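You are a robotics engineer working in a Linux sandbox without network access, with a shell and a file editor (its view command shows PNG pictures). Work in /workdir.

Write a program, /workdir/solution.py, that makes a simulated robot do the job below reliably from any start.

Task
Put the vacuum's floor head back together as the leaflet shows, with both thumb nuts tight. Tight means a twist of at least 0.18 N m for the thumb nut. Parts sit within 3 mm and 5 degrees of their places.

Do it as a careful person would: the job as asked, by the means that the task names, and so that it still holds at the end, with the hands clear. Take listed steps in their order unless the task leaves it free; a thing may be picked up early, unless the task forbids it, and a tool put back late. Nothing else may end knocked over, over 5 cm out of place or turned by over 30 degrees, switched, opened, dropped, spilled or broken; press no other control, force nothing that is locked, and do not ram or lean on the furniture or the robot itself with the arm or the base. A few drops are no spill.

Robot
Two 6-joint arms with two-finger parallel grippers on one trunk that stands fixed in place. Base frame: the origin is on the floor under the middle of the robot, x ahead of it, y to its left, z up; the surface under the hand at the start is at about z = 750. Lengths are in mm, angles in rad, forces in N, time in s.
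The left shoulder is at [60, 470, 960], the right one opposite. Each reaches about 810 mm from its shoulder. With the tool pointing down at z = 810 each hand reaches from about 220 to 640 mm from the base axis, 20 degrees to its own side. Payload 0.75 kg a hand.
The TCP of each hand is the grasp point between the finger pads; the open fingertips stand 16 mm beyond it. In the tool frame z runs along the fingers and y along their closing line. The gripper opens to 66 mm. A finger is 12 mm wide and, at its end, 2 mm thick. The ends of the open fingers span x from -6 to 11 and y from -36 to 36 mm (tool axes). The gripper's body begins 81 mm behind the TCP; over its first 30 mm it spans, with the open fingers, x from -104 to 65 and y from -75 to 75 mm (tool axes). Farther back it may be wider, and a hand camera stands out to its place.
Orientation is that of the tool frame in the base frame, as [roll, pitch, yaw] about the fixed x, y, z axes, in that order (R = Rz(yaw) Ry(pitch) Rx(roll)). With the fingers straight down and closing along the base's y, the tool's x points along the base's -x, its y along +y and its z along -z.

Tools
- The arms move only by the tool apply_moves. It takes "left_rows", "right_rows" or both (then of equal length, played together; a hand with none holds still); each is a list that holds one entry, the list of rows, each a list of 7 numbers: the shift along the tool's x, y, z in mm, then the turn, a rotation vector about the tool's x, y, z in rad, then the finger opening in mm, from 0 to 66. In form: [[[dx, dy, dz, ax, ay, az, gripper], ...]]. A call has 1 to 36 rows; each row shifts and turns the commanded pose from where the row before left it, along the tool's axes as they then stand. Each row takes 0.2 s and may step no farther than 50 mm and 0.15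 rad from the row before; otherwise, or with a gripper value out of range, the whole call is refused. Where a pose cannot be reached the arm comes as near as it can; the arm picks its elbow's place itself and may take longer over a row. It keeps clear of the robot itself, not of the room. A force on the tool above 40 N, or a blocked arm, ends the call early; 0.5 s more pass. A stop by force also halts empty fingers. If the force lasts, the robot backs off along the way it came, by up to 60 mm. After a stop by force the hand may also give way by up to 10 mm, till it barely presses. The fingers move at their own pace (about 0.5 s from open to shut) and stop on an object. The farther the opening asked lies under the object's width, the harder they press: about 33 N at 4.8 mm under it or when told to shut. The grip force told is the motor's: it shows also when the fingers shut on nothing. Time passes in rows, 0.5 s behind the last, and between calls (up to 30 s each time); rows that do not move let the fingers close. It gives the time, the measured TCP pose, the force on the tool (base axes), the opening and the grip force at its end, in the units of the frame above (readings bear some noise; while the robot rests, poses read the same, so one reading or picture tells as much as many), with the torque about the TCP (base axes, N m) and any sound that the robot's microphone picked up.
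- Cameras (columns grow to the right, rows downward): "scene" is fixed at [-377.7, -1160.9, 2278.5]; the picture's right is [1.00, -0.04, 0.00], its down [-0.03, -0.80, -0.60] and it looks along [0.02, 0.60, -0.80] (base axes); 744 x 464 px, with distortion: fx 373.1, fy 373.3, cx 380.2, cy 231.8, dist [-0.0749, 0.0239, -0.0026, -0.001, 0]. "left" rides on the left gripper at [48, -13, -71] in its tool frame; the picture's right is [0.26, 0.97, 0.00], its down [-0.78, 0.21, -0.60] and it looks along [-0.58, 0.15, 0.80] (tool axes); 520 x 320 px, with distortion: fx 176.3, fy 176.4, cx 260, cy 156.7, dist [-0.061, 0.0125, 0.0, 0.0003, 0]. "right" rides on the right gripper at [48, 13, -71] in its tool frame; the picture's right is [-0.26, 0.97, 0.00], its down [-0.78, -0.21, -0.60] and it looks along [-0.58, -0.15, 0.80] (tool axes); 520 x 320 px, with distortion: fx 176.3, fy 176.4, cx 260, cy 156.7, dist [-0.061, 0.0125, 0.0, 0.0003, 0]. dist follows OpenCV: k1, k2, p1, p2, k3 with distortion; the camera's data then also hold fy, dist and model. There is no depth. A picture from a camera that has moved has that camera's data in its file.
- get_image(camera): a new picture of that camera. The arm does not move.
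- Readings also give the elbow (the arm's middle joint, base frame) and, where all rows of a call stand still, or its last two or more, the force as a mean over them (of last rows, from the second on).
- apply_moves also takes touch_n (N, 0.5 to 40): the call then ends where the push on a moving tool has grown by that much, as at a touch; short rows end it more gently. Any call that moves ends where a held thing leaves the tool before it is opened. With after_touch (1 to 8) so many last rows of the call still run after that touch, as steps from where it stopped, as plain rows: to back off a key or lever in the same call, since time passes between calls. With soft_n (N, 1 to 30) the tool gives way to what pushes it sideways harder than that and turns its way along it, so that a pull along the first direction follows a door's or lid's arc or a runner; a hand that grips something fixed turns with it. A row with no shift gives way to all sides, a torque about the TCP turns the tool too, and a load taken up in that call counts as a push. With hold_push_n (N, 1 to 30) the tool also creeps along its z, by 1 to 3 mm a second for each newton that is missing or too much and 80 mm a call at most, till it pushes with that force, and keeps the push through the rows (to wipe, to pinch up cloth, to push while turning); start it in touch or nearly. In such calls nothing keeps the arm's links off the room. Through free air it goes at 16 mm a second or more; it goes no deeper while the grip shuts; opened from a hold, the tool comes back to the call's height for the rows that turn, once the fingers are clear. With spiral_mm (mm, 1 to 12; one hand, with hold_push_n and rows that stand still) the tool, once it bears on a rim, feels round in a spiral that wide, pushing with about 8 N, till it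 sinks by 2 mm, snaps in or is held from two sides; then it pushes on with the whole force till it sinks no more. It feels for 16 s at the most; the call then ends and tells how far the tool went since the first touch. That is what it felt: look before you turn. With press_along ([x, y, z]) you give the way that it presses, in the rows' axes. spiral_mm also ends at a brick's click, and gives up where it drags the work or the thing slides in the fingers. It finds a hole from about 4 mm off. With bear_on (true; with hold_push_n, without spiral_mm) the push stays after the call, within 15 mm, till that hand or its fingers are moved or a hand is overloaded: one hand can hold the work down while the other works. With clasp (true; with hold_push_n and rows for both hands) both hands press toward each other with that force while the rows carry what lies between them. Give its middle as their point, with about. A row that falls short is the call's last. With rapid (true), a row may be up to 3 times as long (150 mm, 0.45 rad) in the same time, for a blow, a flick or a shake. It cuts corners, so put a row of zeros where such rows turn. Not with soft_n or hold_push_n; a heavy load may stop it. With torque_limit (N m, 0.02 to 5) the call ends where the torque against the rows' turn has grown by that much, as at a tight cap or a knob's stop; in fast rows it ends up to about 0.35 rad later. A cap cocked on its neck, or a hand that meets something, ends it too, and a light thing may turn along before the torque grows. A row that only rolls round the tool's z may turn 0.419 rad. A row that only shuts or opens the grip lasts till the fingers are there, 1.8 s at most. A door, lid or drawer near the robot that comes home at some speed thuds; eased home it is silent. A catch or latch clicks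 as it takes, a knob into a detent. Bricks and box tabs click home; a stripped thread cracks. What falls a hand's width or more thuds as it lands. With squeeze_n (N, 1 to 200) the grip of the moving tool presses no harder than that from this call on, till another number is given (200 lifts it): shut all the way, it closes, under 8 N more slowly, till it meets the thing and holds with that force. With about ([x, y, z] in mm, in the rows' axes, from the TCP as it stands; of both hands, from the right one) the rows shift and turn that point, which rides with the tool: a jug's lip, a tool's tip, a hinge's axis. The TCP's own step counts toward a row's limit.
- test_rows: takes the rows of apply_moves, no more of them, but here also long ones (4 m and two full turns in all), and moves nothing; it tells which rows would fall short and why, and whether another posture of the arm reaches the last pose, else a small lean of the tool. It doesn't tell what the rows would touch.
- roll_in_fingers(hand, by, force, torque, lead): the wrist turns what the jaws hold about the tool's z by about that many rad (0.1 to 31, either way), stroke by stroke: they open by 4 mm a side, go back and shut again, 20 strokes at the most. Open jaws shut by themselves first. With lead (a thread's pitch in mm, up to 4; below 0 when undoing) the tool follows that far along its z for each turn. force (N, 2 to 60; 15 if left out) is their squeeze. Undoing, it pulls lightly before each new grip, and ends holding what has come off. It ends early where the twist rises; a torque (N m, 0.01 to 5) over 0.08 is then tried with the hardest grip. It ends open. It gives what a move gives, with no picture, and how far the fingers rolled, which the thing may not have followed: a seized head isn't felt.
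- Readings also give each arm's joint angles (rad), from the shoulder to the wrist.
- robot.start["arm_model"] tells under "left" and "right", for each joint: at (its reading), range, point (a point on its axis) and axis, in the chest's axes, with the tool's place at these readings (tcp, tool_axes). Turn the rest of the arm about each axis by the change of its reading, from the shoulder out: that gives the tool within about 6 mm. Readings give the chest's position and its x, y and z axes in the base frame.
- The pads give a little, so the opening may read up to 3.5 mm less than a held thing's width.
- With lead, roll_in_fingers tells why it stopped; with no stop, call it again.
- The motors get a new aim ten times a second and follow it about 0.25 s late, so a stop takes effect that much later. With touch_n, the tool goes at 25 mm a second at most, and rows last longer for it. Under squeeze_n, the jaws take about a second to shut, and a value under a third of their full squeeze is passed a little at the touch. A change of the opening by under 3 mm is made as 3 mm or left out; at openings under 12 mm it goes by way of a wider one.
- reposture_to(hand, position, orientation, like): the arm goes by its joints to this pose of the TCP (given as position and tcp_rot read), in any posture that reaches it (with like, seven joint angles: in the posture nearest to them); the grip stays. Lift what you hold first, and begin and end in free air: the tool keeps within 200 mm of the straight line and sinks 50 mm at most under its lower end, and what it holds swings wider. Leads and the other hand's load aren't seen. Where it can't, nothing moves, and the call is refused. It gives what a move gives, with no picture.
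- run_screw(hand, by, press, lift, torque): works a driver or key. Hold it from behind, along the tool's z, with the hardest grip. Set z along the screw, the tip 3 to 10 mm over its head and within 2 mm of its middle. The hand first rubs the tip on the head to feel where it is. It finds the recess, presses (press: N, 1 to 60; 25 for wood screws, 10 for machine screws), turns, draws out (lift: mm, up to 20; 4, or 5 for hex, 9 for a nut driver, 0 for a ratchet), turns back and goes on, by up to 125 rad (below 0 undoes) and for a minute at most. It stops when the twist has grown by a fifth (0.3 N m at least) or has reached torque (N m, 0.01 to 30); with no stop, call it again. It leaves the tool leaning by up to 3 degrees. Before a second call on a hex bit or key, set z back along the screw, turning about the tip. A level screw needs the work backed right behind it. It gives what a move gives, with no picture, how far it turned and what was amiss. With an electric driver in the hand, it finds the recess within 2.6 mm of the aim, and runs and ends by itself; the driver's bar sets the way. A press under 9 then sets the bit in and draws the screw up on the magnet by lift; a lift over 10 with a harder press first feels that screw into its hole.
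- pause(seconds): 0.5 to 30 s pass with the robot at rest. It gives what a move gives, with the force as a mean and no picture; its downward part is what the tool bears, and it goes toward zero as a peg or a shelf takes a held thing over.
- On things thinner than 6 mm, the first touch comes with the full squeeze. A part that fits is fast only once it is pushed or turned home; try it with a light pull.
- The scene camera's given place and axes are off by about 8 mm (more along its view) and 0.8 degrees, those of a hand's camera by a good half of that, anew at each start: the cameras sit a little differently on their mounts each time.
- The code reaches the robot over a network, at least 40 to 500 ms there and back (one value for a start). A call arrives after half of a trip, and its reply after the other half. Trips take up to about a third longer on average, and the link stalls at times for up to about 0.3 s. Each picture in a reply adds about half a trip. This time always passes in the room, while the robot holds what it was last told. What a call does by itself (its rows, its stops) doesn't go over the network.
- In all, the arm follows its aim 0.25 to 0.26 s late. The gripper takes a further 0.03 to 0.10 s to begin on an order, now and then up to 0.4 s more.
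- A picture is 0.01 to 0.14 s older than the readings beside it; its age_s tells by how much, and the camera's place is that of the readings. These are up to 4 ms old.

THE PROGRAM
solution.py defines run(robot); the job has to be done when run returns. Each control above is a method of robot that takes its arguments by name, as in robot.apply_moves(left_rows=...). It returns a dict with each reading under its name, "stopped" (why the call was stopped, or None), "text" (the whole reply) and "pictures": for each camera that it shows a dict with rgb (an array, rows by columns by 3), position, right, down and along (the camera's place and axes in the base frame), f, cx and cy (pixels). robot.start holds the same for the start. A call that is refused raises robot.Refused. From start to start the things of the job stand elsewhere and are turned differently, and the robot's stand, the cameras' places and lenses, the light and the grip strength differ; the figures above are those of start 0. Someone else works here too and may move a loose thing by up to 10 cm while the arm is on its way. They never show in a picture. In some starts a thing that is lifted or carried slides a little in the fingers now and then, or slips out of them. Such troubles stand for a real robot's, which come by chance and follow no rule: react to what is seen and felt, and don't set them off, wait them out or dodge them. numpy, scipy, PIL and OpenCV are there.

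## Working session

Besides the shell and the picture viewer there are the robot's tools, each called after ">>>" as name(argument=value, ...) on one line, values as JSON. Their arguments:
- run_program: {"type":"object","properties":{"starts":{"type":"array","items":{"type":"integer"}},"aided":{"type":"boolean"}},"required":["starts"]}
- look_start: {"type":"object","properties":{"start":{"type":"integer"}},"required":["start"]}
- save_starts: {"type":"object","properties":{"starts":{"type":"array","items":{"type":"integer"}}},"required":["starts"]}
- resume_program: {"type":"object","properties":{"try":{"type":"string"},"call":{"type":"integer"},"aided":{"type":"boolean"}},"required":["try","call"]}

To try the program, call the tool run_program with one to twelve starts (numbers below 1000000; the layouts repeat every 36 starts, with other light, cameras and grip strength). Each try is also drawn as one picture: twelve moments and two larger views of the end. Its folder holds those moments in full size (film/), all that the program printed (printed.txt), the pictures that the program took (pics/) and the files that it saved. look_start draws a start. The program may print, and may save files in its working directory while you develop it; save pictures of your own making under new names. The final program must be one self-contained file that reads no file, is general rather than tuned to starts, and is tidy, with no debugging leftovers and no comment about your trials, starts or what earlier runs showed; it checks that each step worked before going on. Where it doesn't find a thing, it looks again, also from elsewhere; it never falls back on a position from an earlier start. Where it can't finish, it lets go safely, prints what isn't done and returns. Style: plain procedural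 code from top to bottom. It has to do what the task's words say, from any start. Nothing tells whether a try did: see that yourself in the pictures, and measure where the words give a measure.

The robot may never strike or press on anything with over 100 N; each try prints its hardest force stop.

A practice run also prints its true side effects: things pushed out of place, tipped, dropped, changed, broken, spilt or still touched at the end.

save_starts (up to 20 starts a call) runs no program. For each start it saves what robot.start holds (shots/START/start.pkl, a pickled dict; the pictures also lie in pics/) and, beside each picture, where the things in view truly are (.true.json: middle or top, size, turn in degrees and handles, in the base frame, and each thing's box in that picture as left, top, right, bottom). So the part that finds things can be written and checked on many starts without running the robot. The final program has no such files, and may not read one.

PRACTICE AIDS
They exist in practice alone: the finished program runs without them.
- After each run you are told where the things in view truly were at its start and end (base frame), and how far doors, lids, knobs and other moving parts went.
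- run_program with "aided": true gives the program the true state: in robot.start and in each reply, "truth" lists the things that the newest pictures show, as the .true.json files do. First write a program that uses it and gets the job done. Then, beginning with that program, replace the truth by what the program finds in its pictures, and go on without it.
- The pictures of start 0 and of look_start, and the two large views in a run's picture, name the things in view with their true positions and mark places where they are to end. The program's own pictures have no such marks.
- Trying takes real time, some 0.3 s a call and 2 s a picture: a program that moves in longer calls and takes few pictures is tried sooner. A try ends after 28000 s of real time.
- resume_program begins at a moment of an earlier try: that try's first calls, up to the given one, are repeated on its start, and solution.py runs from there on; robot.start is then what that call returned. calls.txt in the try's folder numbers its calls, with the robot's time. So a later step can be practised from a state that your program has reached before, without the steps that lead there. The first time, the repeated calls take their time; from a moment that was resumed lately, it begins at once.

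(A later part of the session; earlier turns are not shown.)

```bash
cd /workdir && cat src/c_cam.py src/d_model.py
```

```text
# ---------------------------------------------------------------- the hand cameras

def project(view, points, cam=None):
    """The pixels at which points are seen."""
    cam = view.cam if cam is None else cam
    p = (points - cam[:3, 3]) @ cam[:3, :3]
    x, y = p[..., 0] / np.maximum(p[..., 2], .01), p[..., 1] / np.maximum(p[..., 2], .01)
    k, r2 = view.dist, np.minimum(x * x + y * y, 5)
    radial = 1 + r2 * (k[0] + r2 * (k[1] + r2 * k[4]))
    x, y = np.clip(x, -20, 20), np.clip(y, -20, 20)
    u = x * radial + 2 * k[2] * x * y + k[3] * (r2 + 2 * np.minimum(x * x, 5))
    v = y * radial + 2 * k[3] * x * y + k[2] * (r2 + 2 * np.minimum(y * y, 5))
    return np.stack([view.K[0, 2] + view.K[0, 0] * u, view.K[1, 2] + view.K[1, 1] * v], -1)


def rays(view, pixels):
    """The directions of pixels in the camera's axes, with z = 1."""
    xy = cv2.undistortPointsIter(np.array(pixels, float).reshape(-1, 1, 2), view.K, view.dist,
                                 None, None, (3, 20, 1e-6)).reshape(-1, 2)
    return np.c_[xy, np.ones(len(xy))]


def sample(image, pixels, outside=None):
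    """The image's values at any array of pixels."""
    row = np.asarray(pixels, np.float32).reshape(-1, 2)
    padded = np.r_[row, np.zeros((256 - len(row) % 256, 2), np.float32)].reshape(-1, 256, 2)
    border = dict(borderMode=cv2.BORDER_REPLICATE) if outside is None else dict(borderValue=outside)
    values = cv2.remap(image, padded, None, cv2.INTER_LINEAR, **border)
    return values.reshape(-1, *image.shape[2:])[:len(row)].reshape(*np.shape(pixels)[:-1], *image.shape[2:])


def outline(view, bodies, cam=None):
    """A picture that is 1 where any of the convex bodies, each given by its corners, is seen."""
    cam = view.cam if cam is None else cam
    image = np.zeros(view.rgb.shape[:2], np.uint8)
    for corners in bodies:
        i, j = np.triu_indices(len(corners), 1)
        t = np.linspace(0, 1, 9 if len(corners) < 30 else 3)[:, None, None]
        points = (corners[i] + t * (corners[j] - corners[i])).reshape(-1, 3)
        points = points[(points - cam[:3, 3]) @ cam[:3, 2] > 3]
        if len(points):
            hull = cv2.convexHull(np.round(project(view, points, cam) * 8).astype(np.int32))
            cv2.fillConvexPoly(image, hull, 1, shift=3)
    return image


# One finger about the middle of its tip, y outward: a wedge and the knuckle below the camera.
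FINGER = [np.array([(-4.5, 0, 0), (5, 0, 0), (-4.5, 2, 0), (5, 2, 0), (-29, 7, -66), (-29, 28, -66),
                    (16, 26, -56), (15, 5, -52), (16, 9, -91), (-24, 9, -91), (16, 30, -91)], float),
          np.array([(16 + 8.5 * np.cos(a), y, -67 + 8.5 * np.sin(a))
                    for a in np.arange(10) * np.pi / 5 for y in (7, 27)])]
# Its three straight edges against the background, each with a direction that leaves the finger.
FINGER_EDGES = [((5.1, 2.1, 0), (11.2, 15.5, -31), X, 14), ((-4.5, 0, 0), (-25.35, 5.7, -56), -X, 14),
                ((2.7, 0, 0), (-2.1, 0, 0), Z, 4)]


def fingers(width):
    return [(corners + [0, width / 2, 0]) * [1, side, 1] for side in (1, -1) for corners in FINGER]


def find_mount(hand, views):
    """Measures how the camera sits on its mount from the open fingers in its pictures."""
    grey = cv2.GaussianBlur(np.mean([v.rgb.mean(2) for v in views], 0).astype(np.float32), (0, 0), .7)
    points, along, away = [], [], []
    for side in (1, -1):
        for a, b, out, count in FINGER_EDGES:
            a, b = [(np.array(p) + [0, S.width[hand] / 2, 0]) * [1, side, 1] for p in (a, b)]
            points += [a + t * (b - a) for t in np.linspace(.08, 1, count)]
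            along, away = along + [unit(b - a)] * count, away + [out] * count
    points, view = np.array(points), views[0]

    def seen(error, shift=0):
        return project(view, points + shift, nudge(S.mount[hand], error))

    error = np.zeros(6)
    normal = unit((seen(error, .2 * np.array(along)) - seen(error))[:, ::-1] * [1, -1])
    normal *= np.sign(((seen(error, .2 * np.array(away)) - seen(error)) * normal).sum(1))[:, None]
    shifts = np.mgrid[-15:16, -15:16, -15:16].reshape(3, -1).T
    pixels, shade = seen(error, -shifts[:, None]), np.log(grey + 15)
    contrast = sample(shade, pixels + 1.5 * normal) - sample(shade, pixels - 1.5 * normal)
    error[:3] = shifts[np.clip(contrast, -.5, .7).mean(1).argmax()]
    spread = np.array([4, 4, 4, .006, .006, .006])
    for reach in (3, 2, 1.5):
        steps = np.arange(-reach - 1, reach + 1.01, .125)
        profile = sample(grey, seen(error)[:, None] + steps[:, None] * normal[:, None])
        rise = profile[:, 16:] - profile[:, :-16]
        found = seen(error) + steps[8 + rise.argmax(1), None] * normal
        weight = np.clip(rise.max(1) / 15, 0, 1) / .4
        fit = least_squares(lambda e: np.r_[((seen(e) - found) * normal).sum(1) * weight, e / spread],
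                            error, x_scale=spread, loss="cauchy")
        error = fit.x
    part = MOUNT[hand]
    S.cal[part], S.cov[part], S.cov[:, part] = error, 0, 0
    S.cov[part, part] = np.linalg.inv(fit.jac.T @ fit.jac + np.diag(spread ** -2.) / 2)


MAT = np.array([184., 434])  # half sizes of the mat within the board's wooden rim


def mat_lines():
    """The mat's grid lines and outline in short pieces: points on each, the way across it, and which are outline."""
    pieces = [(level * across + (start + np.linspace(1.5, 23.5, 12))[:, None] * along, across * (-1) ** (level < 0),
               abs(level) == half)
              for across, along, half, length in ((X, Y, *MAT), (Y, X, *MAT[::-1]))
              for level in [*np.arange(-400, 401, 50), -half, half] if abs(level) <= half
              for start in np.arange(-425, 425, 25) if abs(start + 12.5) + 12.5 < length]
    return [np.array(column) for column in zip(*pieces)]


LINES, ACROSS, RIM = mat_lines()


def rough_camera(view, cov):
    """The camera's pose, within cov of its guess, that best explains where mat, wood and red housing are seen."""
    pixels = 6 * np.argwhere(view.free[::6, ::6] > 0)[:, ::-1]
    colour, ray = sample(view.smooth, pixels) + 10, rays(view, pixels).astype(np.float32)
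    warm = np.clip((np.log(colour[:, 0] / colour[:, 2]) - .27) / .12, -1, 1)
    mat = np.where(warm > 0, -warm, -warm * (np.abs(colour[:, 1] - 112) < 70))
    if landmark() is S.housing:
        red = np.where(colour[:, 0] > 2 * colour[:, 1:].max(1), 2, -np.abs(mat) * .7)
    else:
        red = np.where(colour[:, 0] > 2.6 * colour[:, 2], 2, np.maximum(mat, 0))

    def scores(errors):
        d = (Rotation.from_rotvec(errors[:, 3:]).as_matrix() @ view.cam[:3, :3]).astype(np.float32) @ ray.T
        place = (view.cam[:3, 3] + errors[:, :3]).astype(np.float32)[..., None]
        slope = d[:, :2] / np.maximum(-d[:, 2:], .05)

        def inside(x, z, half):
            hit = place[:, :2] + slope * (place[:, 2:] - z)
            return np.clip(np.minimum(half[0] - np.abs(hit[:, 0] - x), half[1] - np.abs(hit[:, 1])) / 5 + .5, 0, 1)

        housing = np.maximum.reduce([inside(-32, 0, (60, 125)), inside(-32, 30, (60, 125)), inside(-64, 40, (28, 125))])
        return (inside(0, 0, MAT.astype(np.float32)) * (1 - housing)) @ mat + housing @ red

    dice, weight = np.random.default_rng(0), np.linalg.inv(cov)
    errors = dice.multivariate_normal(np.zeros(6), 1.5 * cov, 300 + 20 * int(min(np.sqrt(cov[0, 0]), 100)))
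    for _ in range(16):
        total = np.concatenate([scores(errors[i:i + 200]) for i in range(0, len(errors), 200)])
        best = errors[np.argsort(((errors @ weight) * errors).sum(1) - total)[:20]]
        errors = np.r_[best[:5], dice.multivariate_normal(best[:10].mean(0), 1.6 * np.cov(best.T), 150)]
    return nudge(view.cam, best[0])


def lines_seen(view, cam):
    """Looks across the pieces of the mat's lines in half pixels. Gives at each step where the line lies
    and how clear it is, and how the pieces' pixels move with the camera."""
    pixels, way = project(view, LINES, cam), unit(LINES - cam[:3, 3])
    seen = (sample(view.mat, pixels, 0) > .99) & (way @ cam[:3, 2] > .4) & (way[..., 2] < -.35)
    ok = (seen.sum(1) >= 6) & (RIM | (norm(LINES[:, 6] - cam[:3, 3]) < 480))
    points, pixels, weights = LINES[ok], pixels[ok], seen[ok] / seen[ok].sum(1, keepdims=True)
    normals = unit(np.gradient(pixels, axis=1)[..., ::-1] * [1, -1])
    normals *= np.sign(((project(view, points + ACROSS[ok, None], cam) - pixels) * normals).sum(2))[..., None]
    J = np.stack([(((project(view, points, nudge(cam, 1e-4 * e)) - pixels) * normals).sum(2) * weights).sum(1) / 1e-4
                  for e in np.eye(6)], 1)
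    steps = np.arange(-25, 25.1, .5)
    grey = sample(cv2.GaussianBlur(view.rgb.mean(2), (0, 0), .8), pixels[:, :, None] + steps[:, None] * normals[:, :, None])
    grey, squares = [(values * weights[..., None]).sum(1) for values in (grey, grey ** 2)]
    before, at, after = grey[:, :-12], grey[:, 6:-6], grey[:, 12:]
    ridge, level = at - (before + after) / 2, 20 + (before + after) / 2
    even = (squares - grey ** 2)[:, 6:-6] < (.08 * level) ** 2
    clear = np.clip((ridge - .3 * np.abs(before - after)) / level * 70 - .4, 0, 1) * even * (ridge < .5 * level)
    rise = grey[:, 8:-4] - grey[:, 4:-8]
    ridge, clear = np.where(RIM[ok, None], rise, ridge), np.where(RIM[ok, None], np.clip(rise / level * 5 - .3, 0, 1), clear)
    before, at, after = ridge[:, :-2], ridge[:, 1:-1], ridge[:, 2:]
    offsets = steps[7:-7] + np.clip(.25 * (before - after) / np.minimum(before - 2 * at + after, -1e-6), -.5, .5)
    return offsets, clear[:, 1:-1] * ((at >= after) & (at > before)), J, RIM[ok]


def best_shift(clear, J, cov):
    """The error, of about the covariance cov, that moves most points onto clear marks; J tells how they move."""
    clear, middle = np.pad(clear.astype(np.float32), ((0, 0), (8, 8))), clear.shape[1] // 2 + 8
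    dice, weight = np.random.default_rng(0), np.linalg.inv(cov)
    errors = np.r_[np.zeros((1, 6)), dice.normal(size=(3000, 6)) @ np.linalg.cholesky(cov).T]
    for blur, keep in ((2, 60), (1.4, 60), (1.1, 20), (.8, 5), (.6, 1)):
        support = np.minimum(cv2.GaussianBlur(clear, (17, 1), 2 * blur) * blur * 5, 1)
        columns = np.clip(np.round(2 * errors @ J.T + middle).astype(int), 0, 2 * middle)
        scores = support[np.arange(len(J)), columns].mean(1) - .004 * ((errors @ weight) * errors).sum(1)
        best = errors[np.argsort(-scores)[:keep]]
        stride = np.linalg.cholesky(np.linalg.inv(9 * weight + 2 * J.T @ J / len(J) / blur ** 2))
        errors = np.r_[best, np.repeat(best, 900 // keep, 0) + dice.normal(size=(900, 6)) @ stride.T]
    return best[0]


def nearest_marks(offsets, clear, reach):
    """For each point the offset and the clearness of the best mark nearby."""
    nearest = np.arange(len(clear)), (clear * np.exp(-.5 * (offsets / (.6 * reach)) ** 2)).argmax(1)
    return offsets[nearest], clear[nearest]


def fit_mat(view, cam, cov, pixels=None):
    """The camera's pose by the mat's lines, within cov of the guess cam, which may be known to be right to so many pixels.

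    Gives the pose, its information matrix, how many pieces bear it out and what share they are."""
    _, clear, J, _ = lines_seen(view, cam)
    if len(J) < 5:
        return cam, np.eye(6), 0, 0
    weight = np.linalg.inv(cov) + (J.T @ J / len(J) / pixels ** 2 if pixels else 0)
    error = best_shift(clear, J, np.linalg.inv(weight))
    for reach in (3, 2, 1.5, 1.5, 1.5):
        offsets, clear, J, rim = lines_seen(view, nudge(cam, error))
        off, clear = nearest_marks(offsets, clear, reach)
        JW = J.T * clear / (1 + (off / (.4 * reach)) ** 2) ** 2 / (np.where(rim, 1, .25) * reach) ** 2
        information = JW @ J + np.diag([1e-4] * 3 + [1] * 3)
        measured = error + np.linalg.solve(information, JW @ off)
        error = np.linalg.solve(information + weight, information @ measured)
    borne = clear * np.exp(-(off / .8) ** 2)
    return nudge(cam, measured), information, borne.sum(), borne.sum() / max(len(J), 1)


def camera_at(hand, q, cal):
    return tip_at(hand, q, cal) @ mount(hand, cal)


def camera_slopes(hand, q, cal):
    """How the camera's pose changes with each number of the calibration."""
    cam, J = camera_at(hand, q, cal), np.zeros((6, len(cal)))
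    for i in np.r_[0:4, OFFSETS[hand], MOUNT[hand]]:
        J[:, i] = gap(cam, camera_at(hand, q, cal + 1e-4 * np.eye(len(cal))[i])) / 1e-4
    return J


def learn(view, cam, information):
    """Updates the calibration (a Kalman filter) with one measured pose of a camera."""
    noise = np.linalg.inv(information) + np.diag([.1 ** 2] * 3 + [.0004 ** 2] * 3)
    cal = S.cal
    for _ in range(3):
        J = camera_slopes(view.hand, view.q, cal)
        gain = S.cov @ J.T @ np.linalg.inv(J @ S.cov @ J.T + noise)
        cal = S.cal + gain @ (gap(camera_at(view.hand, view.q, cal), cam) + J @ (cal - S.cal))
    S.cal, S.cov = cal, S.cov - gain @ J @ S.cov
    S.cov = (S.cov + S.cov.T) / 2


def loosen_board(by):
    """Lets the calibration expect that the board has moved by about so much."""
    S.cov[:4, :4] += np.diag([by, by, 0, by / 400]) ** 2


def camera_of(picture):
    u, _, v = np.linalg.svd(np.array([picture["right"], picture["down"], picture["along"]]).T)
    return pose(picture["position"], u @ v)


def photograph(hand):
    picture = S.robot.get_image(camera=hand)["pictures"][hand]
    K = np.array([[picture["f"], 0, picture["cx"]], [0, picture.get("fy", picture["f"]), picture["cy"]], [0, 0, 1]])
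    q = backward(hand, camera_of(picture) @ inv(TIP @ S.mount[hand]))
    return SimpleNamespace(hand=hand, q=q, K=K, dist=np.array(picture.get("dist", [0] * 5), float),
                           rgb=picture["rgb"].astype(np.float32), width=S.width[hand])


def mask_fingers(view):
    covered = cv2.dilate(outline(view, fingers(view.width), mount(view.hand)), np.ones((5, 5), np.uint8))
    view.free = np.pad(1 - covered[3:-3, 3:-3], 3).astype(np.float32)
    view.smooth, view.mat = cv2.GaussianBlur(view.rgb, (0, 0), .6), view.free


def mask_parts(view):
    """Keeps the search for the mat's lines to where nothing stands on it."""
    if S.held is not None and S.out == view.hand:
        S.held.T = tip_at(view.hand, view.q) @ S.held.grip
    covered = outline(view, [carry(part.T, SHAPES[part.kind].hull) for part in [S.housing, *S.parts]]
                      + [solid.corners for solid in FIXTURES])
    view.mat = view.free * (1 - cv2.dilate(covered, np.ones((7, 7), np.uint8)))


def locate(view):
    """Finds where over the board the camera was, and learns from it."""
    hand = view.hand
    joints, moved = OFFSETS[hand], np.minimum(np.abs(view.q - S.looked[hand]), .5)
    S.cov[joints, joints] += np.diag(.0005 ** 2 + (.002 * moved) ** 2)
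    S.looked[hand] = view.q
    loosen_board(.15)
    guess, J = camera_at(hand, view.q, S.cal), camera_slopes(hand, view.q, S.cal)
    cov, slid = J @ S.cov @ J.T, J[:, :4] @ np.diag([4, 4, .5, .01]) ** 2 @ J[:, :4].T
    view.cam, view.located = guess, False
    lost = np.trace(cov[:3, :3]) > 50
    if lost:
        view.cam = rough_camera(view, cov)
    mask_parts(view)
    if S.held is None or S.held.kind != "plate":
        cam, information, count, share = fit_mat(view, view.cam, 2 * cov + slid, 5 * lost)
        miss = gap(guess, cam)
        odd = miss @ np.linalg.solve(cov + np.linalg.inv(information), miss)
        spy(view, lost, miss, count, share, information, odd)
        view.located = count * share > 9 or count > 6 and share > .2 and odd < 40
        if view.located and odd > 40:
            loosen_board(norm(miss[:2]))
            S.cov[joints, joints] += np.eye(6) * (norm(miss[3:]) / 2) ** 2
        if view.located:
            learn(view, cam, information)
    view.cam = camera_at(hand, view.q, S.cal)
    view.tip = view.cam @ inv(mount(hand))
    return view


def look(hand):
    view = photograph(hand)
    mask_fingers(view)
    return locate(view)


def vantage(hand, place, distance, yaw=0., pixel_row=-.5, tilt=0.):
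    """The pose from which the camera sees place over the fingertips, as steeply as the arm can."""
    eye = mount(hand) @ pose(distance * unit(np.array([0, pixel_row, 1])))
    for lean in np.radians(np.arange(0, 50, 4)):
        T = downward((0, 0, 0), yaw, (lean + tilt) * outward(hand, np.array(place, float)))
        T = shifted(T, place - (T @ eye)[:3, 3])
        if reaches(hand, T) and joints_for(hand, T)[2] > .6:
            return T
    return None


# ---------------------------------------------------------------- the parts' shapes

def prism(corners, low, high, axes=(0, 1, 2), smooth=False):
    """A convex solid: its face planes, its corners, and its edges with the normals on both sides."""
    A, count = np.eye(3)[list(axes)], len(corners)
    foot, top = [np.c_[corners, np.full(count, z)] @ A for z in (low, high)]
    normals = unit(np.c_[(np.roll(corners, -1, 0) - corners)[:, ::-1] * [1, -1], np.zeros(count)]) @ A
    edges = []
    for i in range(count):
        edges += [(foot[i - 1], foot[i], normals[i - 1], -A[2], False),
                  (top[i - 1], top[i], normals[i - 1], A[2], False),
                  (foot[i], top[i], normals[i - 1], normals[i], smooth)]
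    planes = np.r_[np.c_[normals, (normals * foot).sum(1)], [[*-A[2], -low], [*A[2], high]]]
    return SimpleNamespace(planes=planes, corners=np.r_[foot, top], edges=edges)


def box(x0, x1, y0, y1, z0, z1):
    y0, y1 = sorted((y0, y1))
    return prism(np.array([(x0, y0), (x1, y0), (x1, y1), (x0, y1)], float), z0, z1)


def cylinder(radius, low, high, axes=(0, 1, 2), centre=(0, 0), sides=24):
    angles = np.arange(sides) * 2 * np.pi / sides
    return prism(centre + radius * np.c_[np.cos(angles), np.sin(angles)], low, high, axes, smooth=True)


def depth_in(solids, points):
    """How far points lie inside the solids; below zero outside."""
    return np.max([(solid.planes[:, 3] - points @ solid.planes[:, :3].T).min(-1) for solid in solids], 0)


def shape(solids, spacing):
    """A union of solids, with points along those of their edges that are edges of the whole."""
    edges = [edge for solid in solids for edge in solid.edges]
    counts = [max(1, int(norm(edge[1] - edge[0]) / spacing)) for edge in edges]
    a, b, one, two, smooth = [np.repeat([edge[k] for edge in edges], counts, 0) for k in range(5)]
    points = a + np.concatenate([(np.arange(count) + .5) / count for count in counts])[:, None] * (b - a)
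    filled = sum(depth_in(solids, points + .15 * (i * one + j * two)) > 0 for i, j in ((1, 1), (1, -1), (-1, 1)))
    keep = (filled == 0) | (filled == 2) & ~smooth
    corners = np.vstack([solid.corners for solid in solids])
    return SimpleNamespace(solids=solids, hull=corners[ConvexHull(corners).vertices], points=points[keep], along=unit(b - a)[keep], one=one[keep],
                           two=two[keep], smooth=smooth[keep], hollow=filled[keep] == 2,
                           size=norm(points).max())


def both_sides(*boxes):
    return [box(x0, x1, side * y0, side * y1, z0, z1) for x0, x1, y0, y1, z0, z1 in boxes for side in (1, -1)]


ALONG_X = (1, 2, 0)
SHAPES = {
    "housing": shape([box(-90.2, 30.1, -125.1, 125.1, 0, 4.2), box(-90.2, -86, -125.1, 125.1, 4.2, 39.6),
                      box(-38, -33.9, -125.1, 125.1, 4.2, 39.6), box(-33.9, 30.1, -80.6, 80.6, 4.2, 30),
                      *both_sides(*[(x0, x1, y0, y1, 4.2, 39.6) for x0, x1 in ((-86, -82.2), (-41.8, -38))
                                    for y0, y1 in ((107, 109.9), (122.9, 125.1))]),
                      *both_sides((-33.9, 30.1, 116, 125.1, 4.2, 30), (-33.9, -24, 89.3, 107.3, 4.2, 30),
                                  (20, 30.1, 89.3, 107.3, 4.2, 30)),
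                      *both_sides(*[(x0, x1, y0, y1, 4.2, z) for y0, y1 in ((80.6, 89.3), (107.3, 116))
                                    for x0, x1, z in ((-33.9, -5.5, 30), (-5.5, 1.5, 23), (1.5, 30.1, 30))]),
                      *[cylinder(2.9, 30, 44.5, centre=(-2, y), sides=12) for y in (52.3, -52.3)]], 3),
    "block": shape([box(-5.8, 5.8, -23.45, 23.45, -17.4, -1.8), *both_sides((-5.8, 5.8, 4.7, 23.45, -1.8, 17.4))], 2),
    "roller": shape([cylinder(13.7, -102.7, 102.7, ALONG_X), cylinder(3.9, -119.9, 119.9, ALONG_X, sides=12)], 3),
    "wheel": shape([cylinder(19.5, -6.5, 6.5, ALONG_X), cylinder(13, -6.9, 6.9, ALONG_X),
                    cylinder(2.8, -15.8, 15.8, ALONG_X, sides=12)], 2),
    "plate": shape([box(-60.3, -47.7, -125.2, 125.2, 6, 6.5), box(-16.3, .1, -125.2, 125.2, 6, 6.5),
                    box(-3, .1, -125.2, 125.2, -4.7, 6), box(.1, 60.3, -88, 88, -4.7, -4.2),
                    box(.1, 57.2, -14, 14, -4.2, 5.6),
                    *both_sides((-47.7, -16.3, 31.7, 38.3, 6, 6.5), (-47.7, -16.3, 101.9, 125.2, 6, 6.5),
                                (.1, 60.3, 108.4, 125.2, -4.7, -4.2), (.1, 6.5, 88, 108.4, -4.7, -4.2),
                                (50, 60.3, 88, 108.4, -4.7, -4.2)),
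                    *[cylinder(3.5, -4.5, -4, centre=(28.1, y), sides=12) for y in (52, -52)]], 3),
    "nut": shape([cylinder(12.85, -6, 5.8), cylinder(2.9, -6.2, 6, sides=12)], 2)}


# ---------------------------------------------------------------- fitting shapes to pictures

def hidden(solids, eye, points):
    """Which points cannot be seen from eye for the solids between."""
    way, result = unit(eye - points), np.zeros(len(points), bool)
    for solid in solids:
        slope = way @ solid.planes[:, :3].T + 1e-9
        reach = (solid.planes[:, 3] - .05 - points @ solid.planes[:, :3].T) / slope
        result |= np.where(slope < 0, reach, .4).max(1).clip(.4) < np.where(slope > 0, reach, 1e9).min(1)
    return result


def edges_seen(view, kind, T, others=()):
    """The points on a part's edges that a picture should show, their pixels and the normals there."""
    form, eye = SHAPES[kind], carry(inv(T), view.cam[:3, 3])
    one, two = [((eye - form.points) * normal).sum(1) > 0 for normal in (form.one, form.two)]
    ok = np.where(form.smooth, one != two, one | two | form.hollow)
    points = carry(T, form.points)
    pixels = project(view, points)
    along = project(view, points + .5 * form.along @ T[:3, :3].T) - pixels
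    ok &= (sample(view.free, pixels, 0) > .99) & (norm(along) > .1) & (carry(inv(view.cam), points)[:, 2] > 20)
    ok[ok] = ~hidden(form.solids, eye, form.points[ok])
    for other in others:
        back = inv(other.T)
        ok[ok] = ~hidden(SHAPES[other.kind].solids, carry(back, view.cam[:3, 3]), carry(back, points[ok]))
    return points[ok], pixels[ok], unit(along[ok])[:, ::-1] * [1, -1]


def edges_across(view, pixels, normals, reach):
    """Looks along the normals in half pixels: the steps, and at each where its edge lies and how clear it is."""
    steps = np.arange(-reach - 1, reach + 1.01, .5)
    profile = sum(sample(view.smooth, (pixels + aside * normals[:, ::-1] * [1, -1])[:, None]
                         + steps[:, None] * normals[:, None]) for aside in (-1.2, 0, 1.2)) / 3
    slope = norm(profile[:, 2:] - profile[:, :-2])
    before, at, after = slope[:, :-2], slope[:, 1:-1], slope[:, 2:]
    offsets = steps[2:-2] + np.clip(.25 * (before - after) / np.minimum(before - 2 * at + after, -1e-6), -.5, .5)
    contrast = at / (40 + profile[:, 2:-2].mean(2))
    return offsets, np.sqrt(np.clip((contrast - .02) / .2, 0, 1)) * ((at >= after) & (at > before))


def pixel_slopes(view, points, normals, frame):
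    """How far the pixels move along their normals as the points shift and turn with frame."""
    pixels = project(view, points)
    slopes = np.stack([((project(view, points + .1 * axis) - pixels) * normals).sum(1) / .1
                       for axis in frame[:3, :3].T], 1)
    return np.c_[slopes, np.cross(carry(inv(frame), points), slopes)]


def search(kind, T, views, spread, others, frame, reach=22):
    """The shift and turn in frame's axes, of about the size spread, that lays most edges on the pictures'."""
    clear, J = [], []
    for view in views:
        points, pixels, normals = edges_seen(view, kind, T, others)
        if len(points):
            clear.append(edges_across(view, pixels, normals, reach)[1])
            J.append(pixel_slopes(view, points, normals, frame))
    if not J:
        return np.zeros(6)
    every = sum(map(len, J)) // 400 + 1
    clear, J = np.vstack(clear)[::every].astype(np.float32), np.vstack(J)[::every]
    dice = np.random.default_rng(0)
    errors = np.r_[np.zeros((1, 6)), dice.normal(size=(3000, 6)) * spread]
    for blur, keep in ((1.4, 60), (1.1, 20), (.8, 5), (.6, 1)):
        support = np.minimum(cv2.GaussianBlur(clear, (13, 1), 2 * blur) * blur * 5, 1)
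        columns = np.clip(np.round(2 * (errors @ J.T + reach)).astype(int), 0, 4 * reach)
        scores = support[np.arange(len(J)), columns].mean(1) - .006 * norm(errors / spread) ** 2
        best = errors[np.argsort(-scores)[:keep]]
        stride = np.minimum(np.array(spread) / 3, .7 * blur / (np.sqrt((J ** 2).mean(0)) + 1e-9))
        errors = np.r_[best, np.repeat(best, 900 // keep, 0) + dice.normal(size=(900, 6)) * stride]
    return best[0]


def fit(kind, T, views, spread, others=(), frame=None):
    """Fits a part's edges to the pictures. spread is how far it may shift and turn in frame's axes.

    Gives the pose, the share of its edges that the pictures bear out, and how many points were seen."""
    frame, spread = pose(T[:3, 3]) if frame is None else frame, np.maximum(spread, 1e-5)
    held, error = inv(frame) @ T, search(kind, T, views, spread, others, frame)
    for reach in (3, 2, 1.5, 1.5, 1.5):
        moved = frame @ pose(error[:3], turn(error[3:]))
        H, g, borne, count = np.diag(spread ** -2), -error / spread ** 2, 0, 0
        for view in views:
            points, pixels, normals = edges_seen(view, kind, moved @ held, others)
            if len(points) < 5:
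                continue
            offsets, clear = edges_across(view, pixels, normals, reach)
            nearest = np.arange(len(points)), (clear * np.exp(-.5 * (offsets / (.6 * reach)) ** 2)).argmax(1)
            off, clear = offsets[nearest], clear[nearest]
            J = pixel_slopes(view, points, normals, pose(moved[:3, 3], frame))
            JW = J.T * clear / (1 + (off / (.4 * reach)) ** 2) ** 2 / (.25 * reach ** 2)
            H, g = H + JW @ J, g + JW @ off
            borne, count = borne + (clear * np.exp(-off ** 2)).sum(), count + len(points)
        error = error + np.linalg.solve(H, g)
    return frame @ pose(error[:3], turn(error[3:])) @ held, borne / max(count, 1), count
```

```bash
cd /workdir && cat src/e_find.py src/f_detect.py src/g_plan.py
```

```text
# ---------------------------------------------------------------- measuring what lies on the board

# The share of a part's edges that the pictures must bear out for it to count as seen.
SEEN = {"housing": .45, "plate": .55, "roller": .45, "nut": .5, "wheel": .4, "block": .52}
IN_NEST = [2.5, 1.5, 0, 0, 0, .01]
LOOKOUTS = ((-30, 170, -1.57), (-40, 100, -.5), (-100, 60, 0), (-30, 60, -1.57), (-80, 260, -1.2))


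def others(part):
    return [other for other in [S.housing, *S.parts]
            if other is not part and norm(other.T[:3, 3] - part.T[:3, 3]) < 300]


def refit(part, views, spread):
    """Measures a part anew; True if the pictures show it about where it was thought to be."""
    T, share, count = fit(part.kind, part.T, views, spread, others(part))
    note("refit", part, T, share, count, views)
    seen = share > SEEN[part.kind] and count > 15
    if seen:
        part.T = T
    return seen


def measure_ends(roller, view):
    """Corrects the roller's place along its axis by where its orange ends, which its edges tell less well."""
    along, T = np.arange(-120, 120.1, .25), upright(roller)
    points = np.stack(np.broadcast_arrays(along, [[-4], [0], [4]], [[13.1], [13.7], [13.1]]), -1)
    colour = sample(view.smooth, project(view, carry(T, points)))
    orange = (colour[..., 1] - colour[..., 2]).max(0)
    rise, along = orange[4:] - orange[:-4], along[2:-2]
    first, last = along[(rise * (along < -88)).argmax()], along[(rise * (along > 88)).argmin()]
    say("ends", first, last)
    if abs(last - first - 206.4) < 3:
        roller.T = T @ flat((first + last) / 2, 0)


def landmark():
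    """The housing; or the sole plate, once that covers it."""
    return next((part for part in S.parts if part.kind == "plate" and part is not S.held
                 and norm(part.T[:2, 3] - [-30, 0]) < 80), S.housing)


def measure_housing(views):
    """Measures where the housing lies in its nest; the parts that are in it go along."""
    mark = landmark()
    if not mark.done:
        return
    T, share, count = fit(mark.kind, flat(-2, 0) @ mark.place, views, IN_NEST, others(mark))
    note("housing", mark, T, share, count, views)
    if share < SEEN["housing"] or count < 15:
        S.astray = True
        raise Trouble("the housing is not seen in its nest")
    T = T @ inv(mark.place)
    for part in [S.housing, *S.parts]:
        if part.done:
            part.T = T @ part.place


def view_of(hand, place, distance, yaw):
    """A list with a picture of a place on the board; an empty one if the arm cannot get there."""
    T = vantage(hand, place, distance, yaw * SIDE[hand])
    if T is None:
        return []
    S.grip[hand] = S.grip[hand] if S.held else 66
    travel(hand, T)
    return [look(hand)]


def measure_mount(hand):
    poses = [vantage(hand, (x, y * SIDE[hand], 0), 300, yaw * SIDE[hand]) for x, y, yaw in LOOKOUTS]
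    views = []
    for T in [T for T in poses if T is not None][1::-1]:
        travel(hand, T)
        views.append(photograph(hand))
    find_mount(hand, views)


def find_board(hand):
    """Finds the board by its mat, and makes sure by the housing that it is not off by a square of the grid."""
    mark = landmark()
    loosen_board(20 * S.astray)
    for x, y, yaw in LOOKOUTS:
        known = S.cal.copy(), S.cov.copy()
        views = view_of(hand, (x, y * SIDE[hand], 0), 300, yaw)
        if views and views[0].located:
            shares = [fit(mark.kind, shifted(mark.T, off * Y), views, IN_NEST, others(mark))[1] for off in (0, 50, -50)]
            say("board", hand, S.cal[:4], shares)
            if shares[0] > max(SEEN[mark.kind], *shares[1:]):
                S.astray = False
                return measure_housing(views)
        S.cal, S.cov = known
    raise Trouble("the board with the housing is not found")


# ---------------------------------------------------------------- finding the parts

CELL = 4
LATTICE = np.mgrid[-224:225:CELL, -476:477:CELL, -8:69:CELL].transpose(1, 2, 3, 0).astype(np.float32)
UNDER_PLATE = box(-60, 60, -125, 125, -30, 12)
KINDS = ("plate", "roller", "nut", "wheel", "block")
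# How a part can lie: its turn before the yaw, the range of yaws that differ, and how many to try.
RESTS = {"plate": [((0, 0, 0), 2 * np.pi, 60)], "roller": [((0, 0, 0), np.pi, 36)],
         "nut": [((0, 0, 0), 0, 1), ((0, .6, 0), 2 * np.pi, 8), ((0, np.pi / 2, 0), np.pi, 6)],
         "wheel": [((0, 0, 0), np.pi, 12), ((0, 1.06, 0), 2 * np.pi, 8)],
         "block": [((0, 0, 0), np.pi, 16), ((np.pi, 0, 0), np.pi, 16), ((0, np.pi / 2, 0), 2 * np.pi, 24)]}
LOOSE = {"plate": [4, 4, 3, .03, .08, .04], "roller": [6, 3, 3, 0, .03, .04], "nut": [2, 2, 3, .2, .2, 0],
         "wheel": [4, 4, 3, 0, .06, .2], "block": [2.5, 2.5, 3, .04, .04, .12]}
MERIT = {"plate": .8, "roller": .6, "nut": .62, "wheel": .6, "block": .68}
OVERVIEW = ((0, 170, -1.57), (0, 40, -1.57), (0, 300, -1.57), (0, 420, -1.57), (-50, 260, 0), (-170, 230, 0),
            (-170, 60, -.4))
CLOSE_VIEW = [(x, y, yaw) for x, yaw in ((-170, -1.57), (-150, .3), (0, 0), (130, -1.2)) for y in (50, 220, 390)]


def ramp(values, zero, one):
    return np.clip((values - zero) / (one - zero), 0, 1)


def likeness(view):
    """How much each pixel looks like each kind of part, by its colour against the mat's."""
    pixels = project(view, LINES[~RIM, 6])
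    mat = sample(view.smooth, pixels)[sample(view.mat, pixels, 0) > .99]
    shade = np.log((view.smooth + 12) / ((np.median(mat, 0) if len(mat) else 100) + 12))
    light, red, green = shade.mean(2), shade[..., 0] - shade[..., 1], shade[..., 1] - shade[..., 2]
    return [ramp(light, .1, .3) * ramp(red + green, .4, .25),
            ramp(green + .8 * light, .5, .75) * ramp(red, .1, .3),
            ramp(green - red, .3, .5) * ramp(red, .55, .35),
            ramp(2 * (red + green) - light, .6, 1) * ramp(red + green, .55, .35) * ramp(light, -.1, -.4),
            ramp(light + 2 * green, .15, .45) * ramp(green, .4, .27) * ramp(red, .3, .2)]


def votes(views):
    """For each kind, how well the pictures agree that it fills each cell of the lattice."""
    total, weights = np.zeros((len(KINDS), *LATTICE.shape[:3]), np.float32), .2
    for view in views:
        way = LATTICE - view.cam[:3, 3].astype(np.float32)
        pixels = project(view, LATTICE, view.cam.astype(np.float32))
        weight = sample(view.free, pixels, 0) * (unit(way) @ view.cam[:3, 2] > .4) * np.minimum(300 / norm(way), 1) ** 3
        total += np.array([sample(image.astype(np.float32), pixels) for image in likeness(view)]) * weight
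        weights = weights + weight
    return total / weights


def filled(solids, T, margin):
    """The cells of the lattice that lie in solids at the pose T, or within margin of them."""
    corners, cells = carry(T, np.vstack([solid.corners for solid in solids])), np.zeros(LATTICE.shape[:3], bool)
    near = np.all((LATTICE > corners.min(0) - margin) & (LATTICE < corners.max(0) + margin), -1)
    cells[near] = depth_in(solids, carry(inv(T), LATTICE[near])) > -margin
    return cells


def template(kind, R):
    """Points that a part turned by R fills, and points beside it that it leaves free, with their weights."""
    corners = SHAPES[kind].hull @ R.T
    points = np.mgrid[tuple(slice(low - margin, high + margin, 2) for low, high, margin
                            in zip(corners.min(0), corners.max(0), (12, 12, .5)))].transpose(1, 2, 3, 0)
    inside = depth_in(SHAPES[kind].solids, points @ R) > -(1.1 if kind == "plate" else 0)
    away = 2 * cv2.distanceTransform((~inside.any(2)).astype(np.uint8), cv2.DIST_L2, 3)
    beside = ((away > 3) & (away < 11))[..., None] & inside.any((0, 1))
    return points[inside | beside], (inside / inside.sum() - beside / beside.sum())[inside | beside]


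def likely_poses(kind, volume, count):
    """The best few places for a part, each with its best turns, by laying its shape over the votes."""
    form, size = SHAPES[kind], (144, 270, 30)
    spectrum, rests = scipy.fft.rfftn(volume.astype(np.float32), size), []
    floor = 45 * (np.abs(carry(inv(S.housing.T), LATTICE)[..., :2] + [30, 0]) < [70, 135]).all(-1)
    beyond = np.any(np.abs(LATTICE[..., :2] + [8, 0]) > [206, 462], -1)
    for tilt, period, steps in RESTS[kind]:
        points, weights = template(kind, turn(tilt))
        best, best_yaw = np.full(volume.shape, -1, np.float32), np.zeros(volume.shape, np.float32)
        for yaw in np.arange(steps) * period / steps:
            pattern = np.zeros(size, np.float32)
            np.add.at(pattern, tuple(np.round(-points @ turn(yaw * Z).T / CELL).astype(int).T), weights)
            scores = scipy.fft.irfftn(spectrum * scipy.fft.rfftn(pattern), size)[tuple(map(slice, volume.shape))]
            best_yaw[scores > best] = yaw
            best = np.maximum(best, scores)
        best -= ramp(LATTICE[..., 2] + (form.hull @ turn(tilt)[2]).min() - floor, 10, 40) + beyond
        rests.append((turn(tilt), best, best_yaw))
    places = []
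    for _ in range(count):
        scores = np.max([best for _, best, _ in rests], 0)
        near = norm(LATTICE - LATTICE.reshape(-1, 3)[scores.argmax()])
        poses = []
        for R, best, best_yaw in rests:
            cell = np.unravel_index(np.where(near < 13, best, -1).argmax(), best.shape)
            poses.append((best[cell], flat(*LATTICE[cell], best_yaw[cell]) @ pose(R=R)))
            best[near < min(.9 * form.size + 6, 40)] = -1
        places.append(poses)
    return places


def best_views(views, place):
    """The few pictures that show a place from nearest."""
    seeing = [view for view in views if sample(view.free, project(view, place[None]), 0)[0] > .99
              and unit(place - view.cam[:3, 3]) @ view.cam[:3, 2] > .4]
    return sorted(seeing, key=lambda view: norm(place - view.cam[:3, 3]))[:4]


def likely_part(kind, poses, views):
    """Fits the edges of a part from each of the poses; gives the best fit's merit and the part."""
    tries = [(0, None)]
    for rank, (score, T) in enumerate(poses):
        if score < max(.08, .6 * max(score for score, _ in poses)):
            continue
        seeing = best_views(views, T[:3, 3])
        for yaw in np.arange(6) * np.pi / 6 if kind == "wheel" and rank == 0 else [0]:
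            part = SimpleNamespace(kind=kind, T=nudge(T, np.r_[0, 0, 0, yaw * Z]), done=False)
            part.T, share, count = fit(kind, part.T, seeing, LOOSE[kind], others(part), part.T)
            tries.append((share * count / (count + 10) + .3 * score - .06 * (rank > 0), part))
    return max(tries, key=lambda item: item[0])


def missing():
    """The kinds of the parts whose places are not known."""
    kinds = [seat.kind for seat in SEATS]
    for part in S.parts:
        kinds.remove(part.kind)
    return kinds


def forget(part):
    S.parts = [other for other in S.parts if other is not part]


def find_parts(views, doubt=0.):
    """Drops the loose parts that the pictures no longer show, and looks in them for the missing ones."""
    views = [view for view in views if view.located]
    for part in S.parts:
        seeing = best_views(views, part.T[:3, 3])
        if not part.done and len(seeing) > 2 and not refit(part, seeing, [2, 2, 1, .02, .02, .05]):
            forget(part)
    volumes = votes(views) * ~filled([BOARD, *FIXTURES], np.eye(4), 1)
    for kind in sorted(set(missing()), key=KINDS.index):
        taken = np.any([filled([UNDER_PLATE] if part.kind == "plate" and not part.done else SHAPES[part.kind].solids,
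                               part.T, 1 if part.done else 5) for part in [S.housing, *S.parts]], 0)
        places = likely_poses(kind, volumes[KINDS.index(kind)] * ~taken, 1 if kind in ("plate", "roller") else 5)
        for merit, part in sorted((likely_part(kind, poses, views) for poses in places), key=lambda item: -item[0]):
            if (merit > MERIT[kind] - doubt and kind in missing()
                    and all(norm(part.T[:3, 3] - other.T[:3, 3]) > 11 for other in S.parts)):
                S.parts.append(part)
                say("found", kind, part.T[:3, 3].round(1), part.T[2, :3].round(2), merit)


def survey(places, distance):
    """Pictures of the places, given for the left half of the board, and of their mirror images."""
    return [view for hand in sorted(HANDS, key=lambda hand: hand != S.out) for x, y, yaw in places
            for view in view_of(hand, (x, y * SIDE[hand], 0), distance, yaw)]


def views_about(place, distance, count):
    """Pictures of a place from different sides."""
    views = []
    for hand in sorted(HANDS, key=lambda hand: -SIDE[hand] * place[1] - 80 * (hand == S.out)):
        for yaw in (-1.57, 0, -2.4, .8, -.8):
            if len(views) < count:
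                views += view_of(hand, place, distance, yaw)
    return views


def seek(kind, place=None):
    """Looks for a missing part: about the place where it was, all over the board, then from nearer."""
    wanted = missing().count(kind)
    views = []
    for stage in range(place is None, 4):
        if stage == 0:
            views += views_about(place * [1, 1, 0], 230, 3)
        elif stage == 1:
            views += survey(OVERVIEW, 290)
        elif stage == 2:
            views += survey(CLOSE_VIEW, 200)
        find_parts(views, .12 * (stage == 3))
        if missing().count(kind) < wanted:
            return
    raise Trouble(f"a {kind} is nowhere to be seen")


# ---------------------------------------------------------------- planning a grip

BOARD = box(-190, 190, -440, 440, -9, 0)
FIXTURES = [*both_sides((-106, -94, 100, 138, 0, 8), (-106, -80, 126, 138, 0, 8),  # the housing's nest
                        (31, 43, 100, 138, 0, 8), (10, 43, 126, 138, 0, 8)),
            cylinder(19, 30, 94, ALONG_X, (0, 20), sides=12),  # the housing's neck
            *[box(x - 3, x + 3, y - 6, y + 6, 0, 5) for x in (-14, 14) for y in (225, 365)],  # chocks
            *[box(x - 3, x + 3, y - 12, y + 12, 0, 5) for x in (-95, -125) for y in (-210, -290)],
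            *[box(x0, x1, y - 5, y + 5, 0, z) for x0, x1, z in ((-15, 25, 19), (45, 105, 9)) for y in (-220, -370)]]
STANDING = {"block": 18, "wheel": 20, "roller": 15.5, "nut": 6, "plate": 7}  # height of the middle at rest


def clearance(points, but=None):
    """How far each point is from the parts and fixtures."""
    room = -depth_in(FIXTURES, points)
    for part in [S.housing, *S.parts]:
        form = SHAPES[part.kind]
        if part is not but and norm(points - part.T[:3, 3]).min() < form.size + 40:
            room = np.minimum(room, -depth_in(form.solids, carry(inv(part.T), points)))
    return room


def gripper(opening):
    """Points on the fingers and on the front of the gripper's body, about the fingertips."""
    back = np.array([0, 3, 6, 10, 14, 19, 24, 30, 37, 45, 55, 66.])[:, None, None]
    x, y = np.linspace(0, 1, 5)[:, None], np.linspace(0, 1, 3)
    finger = np.stack(np.broadcast_arrays(-4.5 - .37 * back + x * (9.5 + .57 * back),
                                          opening / 2 + .1 * back + y * (2 + .33 * back), -back), -1).reshape(-1, 3)
    body = np.mgrid[-107:63:13, -75:76:15, -97:-96].reshape(3, -1).T
    camera = np.mgrid[28:69:10, -35:36:14, -78:-77].reshape(3, -1).T
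    return np.r_[finger, finger * [1, -1, 1], body, camera]


def finger_room(T, opening, part):
    """How much room the gripper has at T, leaving aside the part that it takes."""
    points = carry(T, gripper(opening))
    floor = np.minimum(points[:, 2] + 9, -depth_in([BOARD], points)).min()
    return clearance(points, part).min() if floor > 1.2 else 0


def level(v):
    return unit(np.cross(Z, v) + 1e-6 * X)


def holds(part):
    """Where a part can be gripped: point, closing line, width, depth past the point, and if that suits its seat."""
    middle, (x, y, z) = part.T[:3, 3], part.T[:3, :3].T
    if part.kind == "block":
        return [(middle, x, 12, 8, True), (middle, x, 12, -4, False), (middle, y, 47, 0, False),
                (middle, y, 47, -9, False)]
    if part.kind == "wheel":
        return [(middle, x, 14, -9, True), (middle, level(x), 40, 1, False)]
    if part.kind == "roller":
        return [(middle + along * x, level(x), 30, 1, abs(along) < 20) for along in (0, 15, -15, 35, -35)]
    if part.kind == "plate":
        return [(carry(part.T, (13, 0, 0)), y, 28, 2.6, True)]
    across = level(z)
    return ([(middle, turn(a * z) @ across, 26, 3, True) for a in np.arange(6) * np.pi / 6]
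            + [(middle, across, 26, -1, False), (middle, z, 12, -4, False)])


def grasps(part):
    """All ways to take a part that an arm reaches with room for the fingers, the easiest first."""
    found = []
    for rank, (point, closing, width, depth, seats) in enumerate(holds(part)):
        if abs(closing[2]) > .3:
            continue
        for lean in np.arange(-7, 8) * np.pi / 28:
            z = turn(lean * closing) @ unit(closing * closing[2] - Z)
            for y in (closing, -closing):
                T = pose(point + depth * z, np.c_[np.cross(y, z), y, z])
                hands = [hand for hand in HANDS if reaches(hand, T, before(T), shifted(T, 30 * Z))]
                for spare in (18, 10, 6) if hands else ():
                    opening = min(66, width + spare)
                    room = finger_room(T, opening, part)
                    if room > 1.5:
                        cost = 4 * abs(lean) + 3 / min(room, 8) + 6 / spare + rank * (part.kind != "nut") / 2
                        found += [SimpleNamespace(hand=hand, T=T, opening=opening, width=width, seats=seats,
                                                  cost=cost + strain(hand, T)) for hand in hands]
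                        break
    return sorted(found, key=lambda grasp: grasp.cost)


def before(T):
    """The pose from which the fingers go in to T."""
    return backed(T, max(45, (58 - T[2, 3]) / -T[2, 2]))


def grip_of(part, tip):
    """The part's pose about the fingertips; a round part is turned in itself so that it counts as upright."""
    grip = inv(tip) @ part.T
    up = -grip[2, :3]
    if part.kind in ("wheel", "roller"):
        return grip @ pose(R=turn(np.arctan2(-up[1], up[2]) * X))
    if part.kind == "nut" and up[2] < 0:
        return grip @ pose(R=DOWN)
    return grip


def upright(part):
    """The part's pose, turned in itself as by grip_of."""
    return pose(R=DOWN) @ grip_of(part, pose(R=DOWN))


def headings(kind):
    """The turns about z that leave a part looking the same."""
    return {"plate": [0], "nut": np.arange(12) * np.pi / 6}.get(kind, [0, np.pi])


def seating(hand, kind, grip, seat):
    """The strain and the pose of the easiest way into a seat for a part that is held so; or None."""
    options = []
    for yaw in headings(kind):
        T = seat.T @ flat(0, 0, 0, yaw)
        tip = S.housing.T @ T @ inv(grip)
        lean = np.arccos(min(1, -tip[2, 2]))
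        if lean < {"nut": .25, "block": .3}.get(kind, .5) and reaches(hand, tip, shifted(tip, 40 * Z)):
            options.append((strain(hand, tip), T))
    return min(options, key=lambda option: option[0], default=None)


def resting_poses(part, grip):
    """Turns in which a held part may be put down, with what each costs; upright is best."""
    poses = [(0, np.eye(3), STANDING[part.kind])]
    if part.kind == "block":
        poses += [(4, turn(a * Y), 6) for a in (np.pi / 2, -np.pi / 2)]
    return [(cost + 2 * (1 + (grip[:3, :3] @ R.T)[2, 2]), R, height) for cost, R, height in poses
            if (grip[:3, :3] @ R.T)[2, 2] < -.65]


def free_place(hand, part, grip, opening, taker):
    """A free place on the mat where a held part can be put down, best within the taker's reach."""
    spots = np.array([(x, y, 0.) for x in (-160, -145, -130, -70, -30, 10, 60, 110) for y in np.arange(-380, 381, 20)])
    room = np.min([clearance(spots + height * Z, part) for height in (3, 15)], 0)
    takes = np.array([reaches(taker, downward(spot), downward(spot + 60 * Z)) for spot in spots])
    costs = 20 * ~takes + norm(spots - part.T[:3, 3]) / 300 + 60 / np.clip(room, 1, 45) + (spots[:, 0] < -150) / 4
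    poses, form = resting_poses(part, grip), SHAPES[part.kind]
    options = sorted((costs[i] + cost, i, k) for i in np.flatnonzero(room > 20) for k, (cost, _, _) in enumerate(poses))
    for cost, i, k in options[:80]:
        places = [flat(*spots[i, :2], poses[k][2], yaw) @ pose(R=poses[k][1]) for yaw in np.arange(8) * np.pi / 4]
        places = [T for T in places if reaches(hand, T @ inv(grip), before(T @ inv(grip)))]
        for T in sorted(places, key=lambda T: strain(hand, T @ inv(grip))):
            points = carry(T, form.points[::5])
            if (clearance(points, part).min() > 6 and np.all(np.abs(points[:, :2]) < [182, 432])
                    and finger_room(T @ inv(grip), opening, part) > 5):
                return cost + strain(hand, T @ inv(grip)), T
    return None


def plan(part, seat):
    """A grasp that takes the part straight to its seat; failing that, one that takes it to a better place."""
    options = grasps(part)
    direct = []
    for grasp in options if seat else ():
        found = grasp.seats and grasp.hand in seat.hands and seating(grasp.hand, part.kind, grip_of(part, grasp.T), seat)
        if found and found[0] < 3:
            direct.append((grasp.cost + found[0], grasp))
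    if direct:
        best = min(direct, key=lambda option: option[0])[1]
        best.direct = True
        return best
    best = None
    for grasp in options:
        if best is not None and grasp.cost > best.total - 1.3:
            break
        taker = seat.hands[0] if seat else grasp.hand
        found = free_place(grasp.hand, part, grip_of(part, grasp.T), grasp.opening, taker)
        if found and (best is None or grasp.cost + found[0] < best.total):
            best, grasp.total, grasp.direct, grasp.taker = grasp, grasp.cost + found[0], False, taker
    if best is None:
        raise Trouble(f"there is no way to take the {part.kind}")
    return best
```

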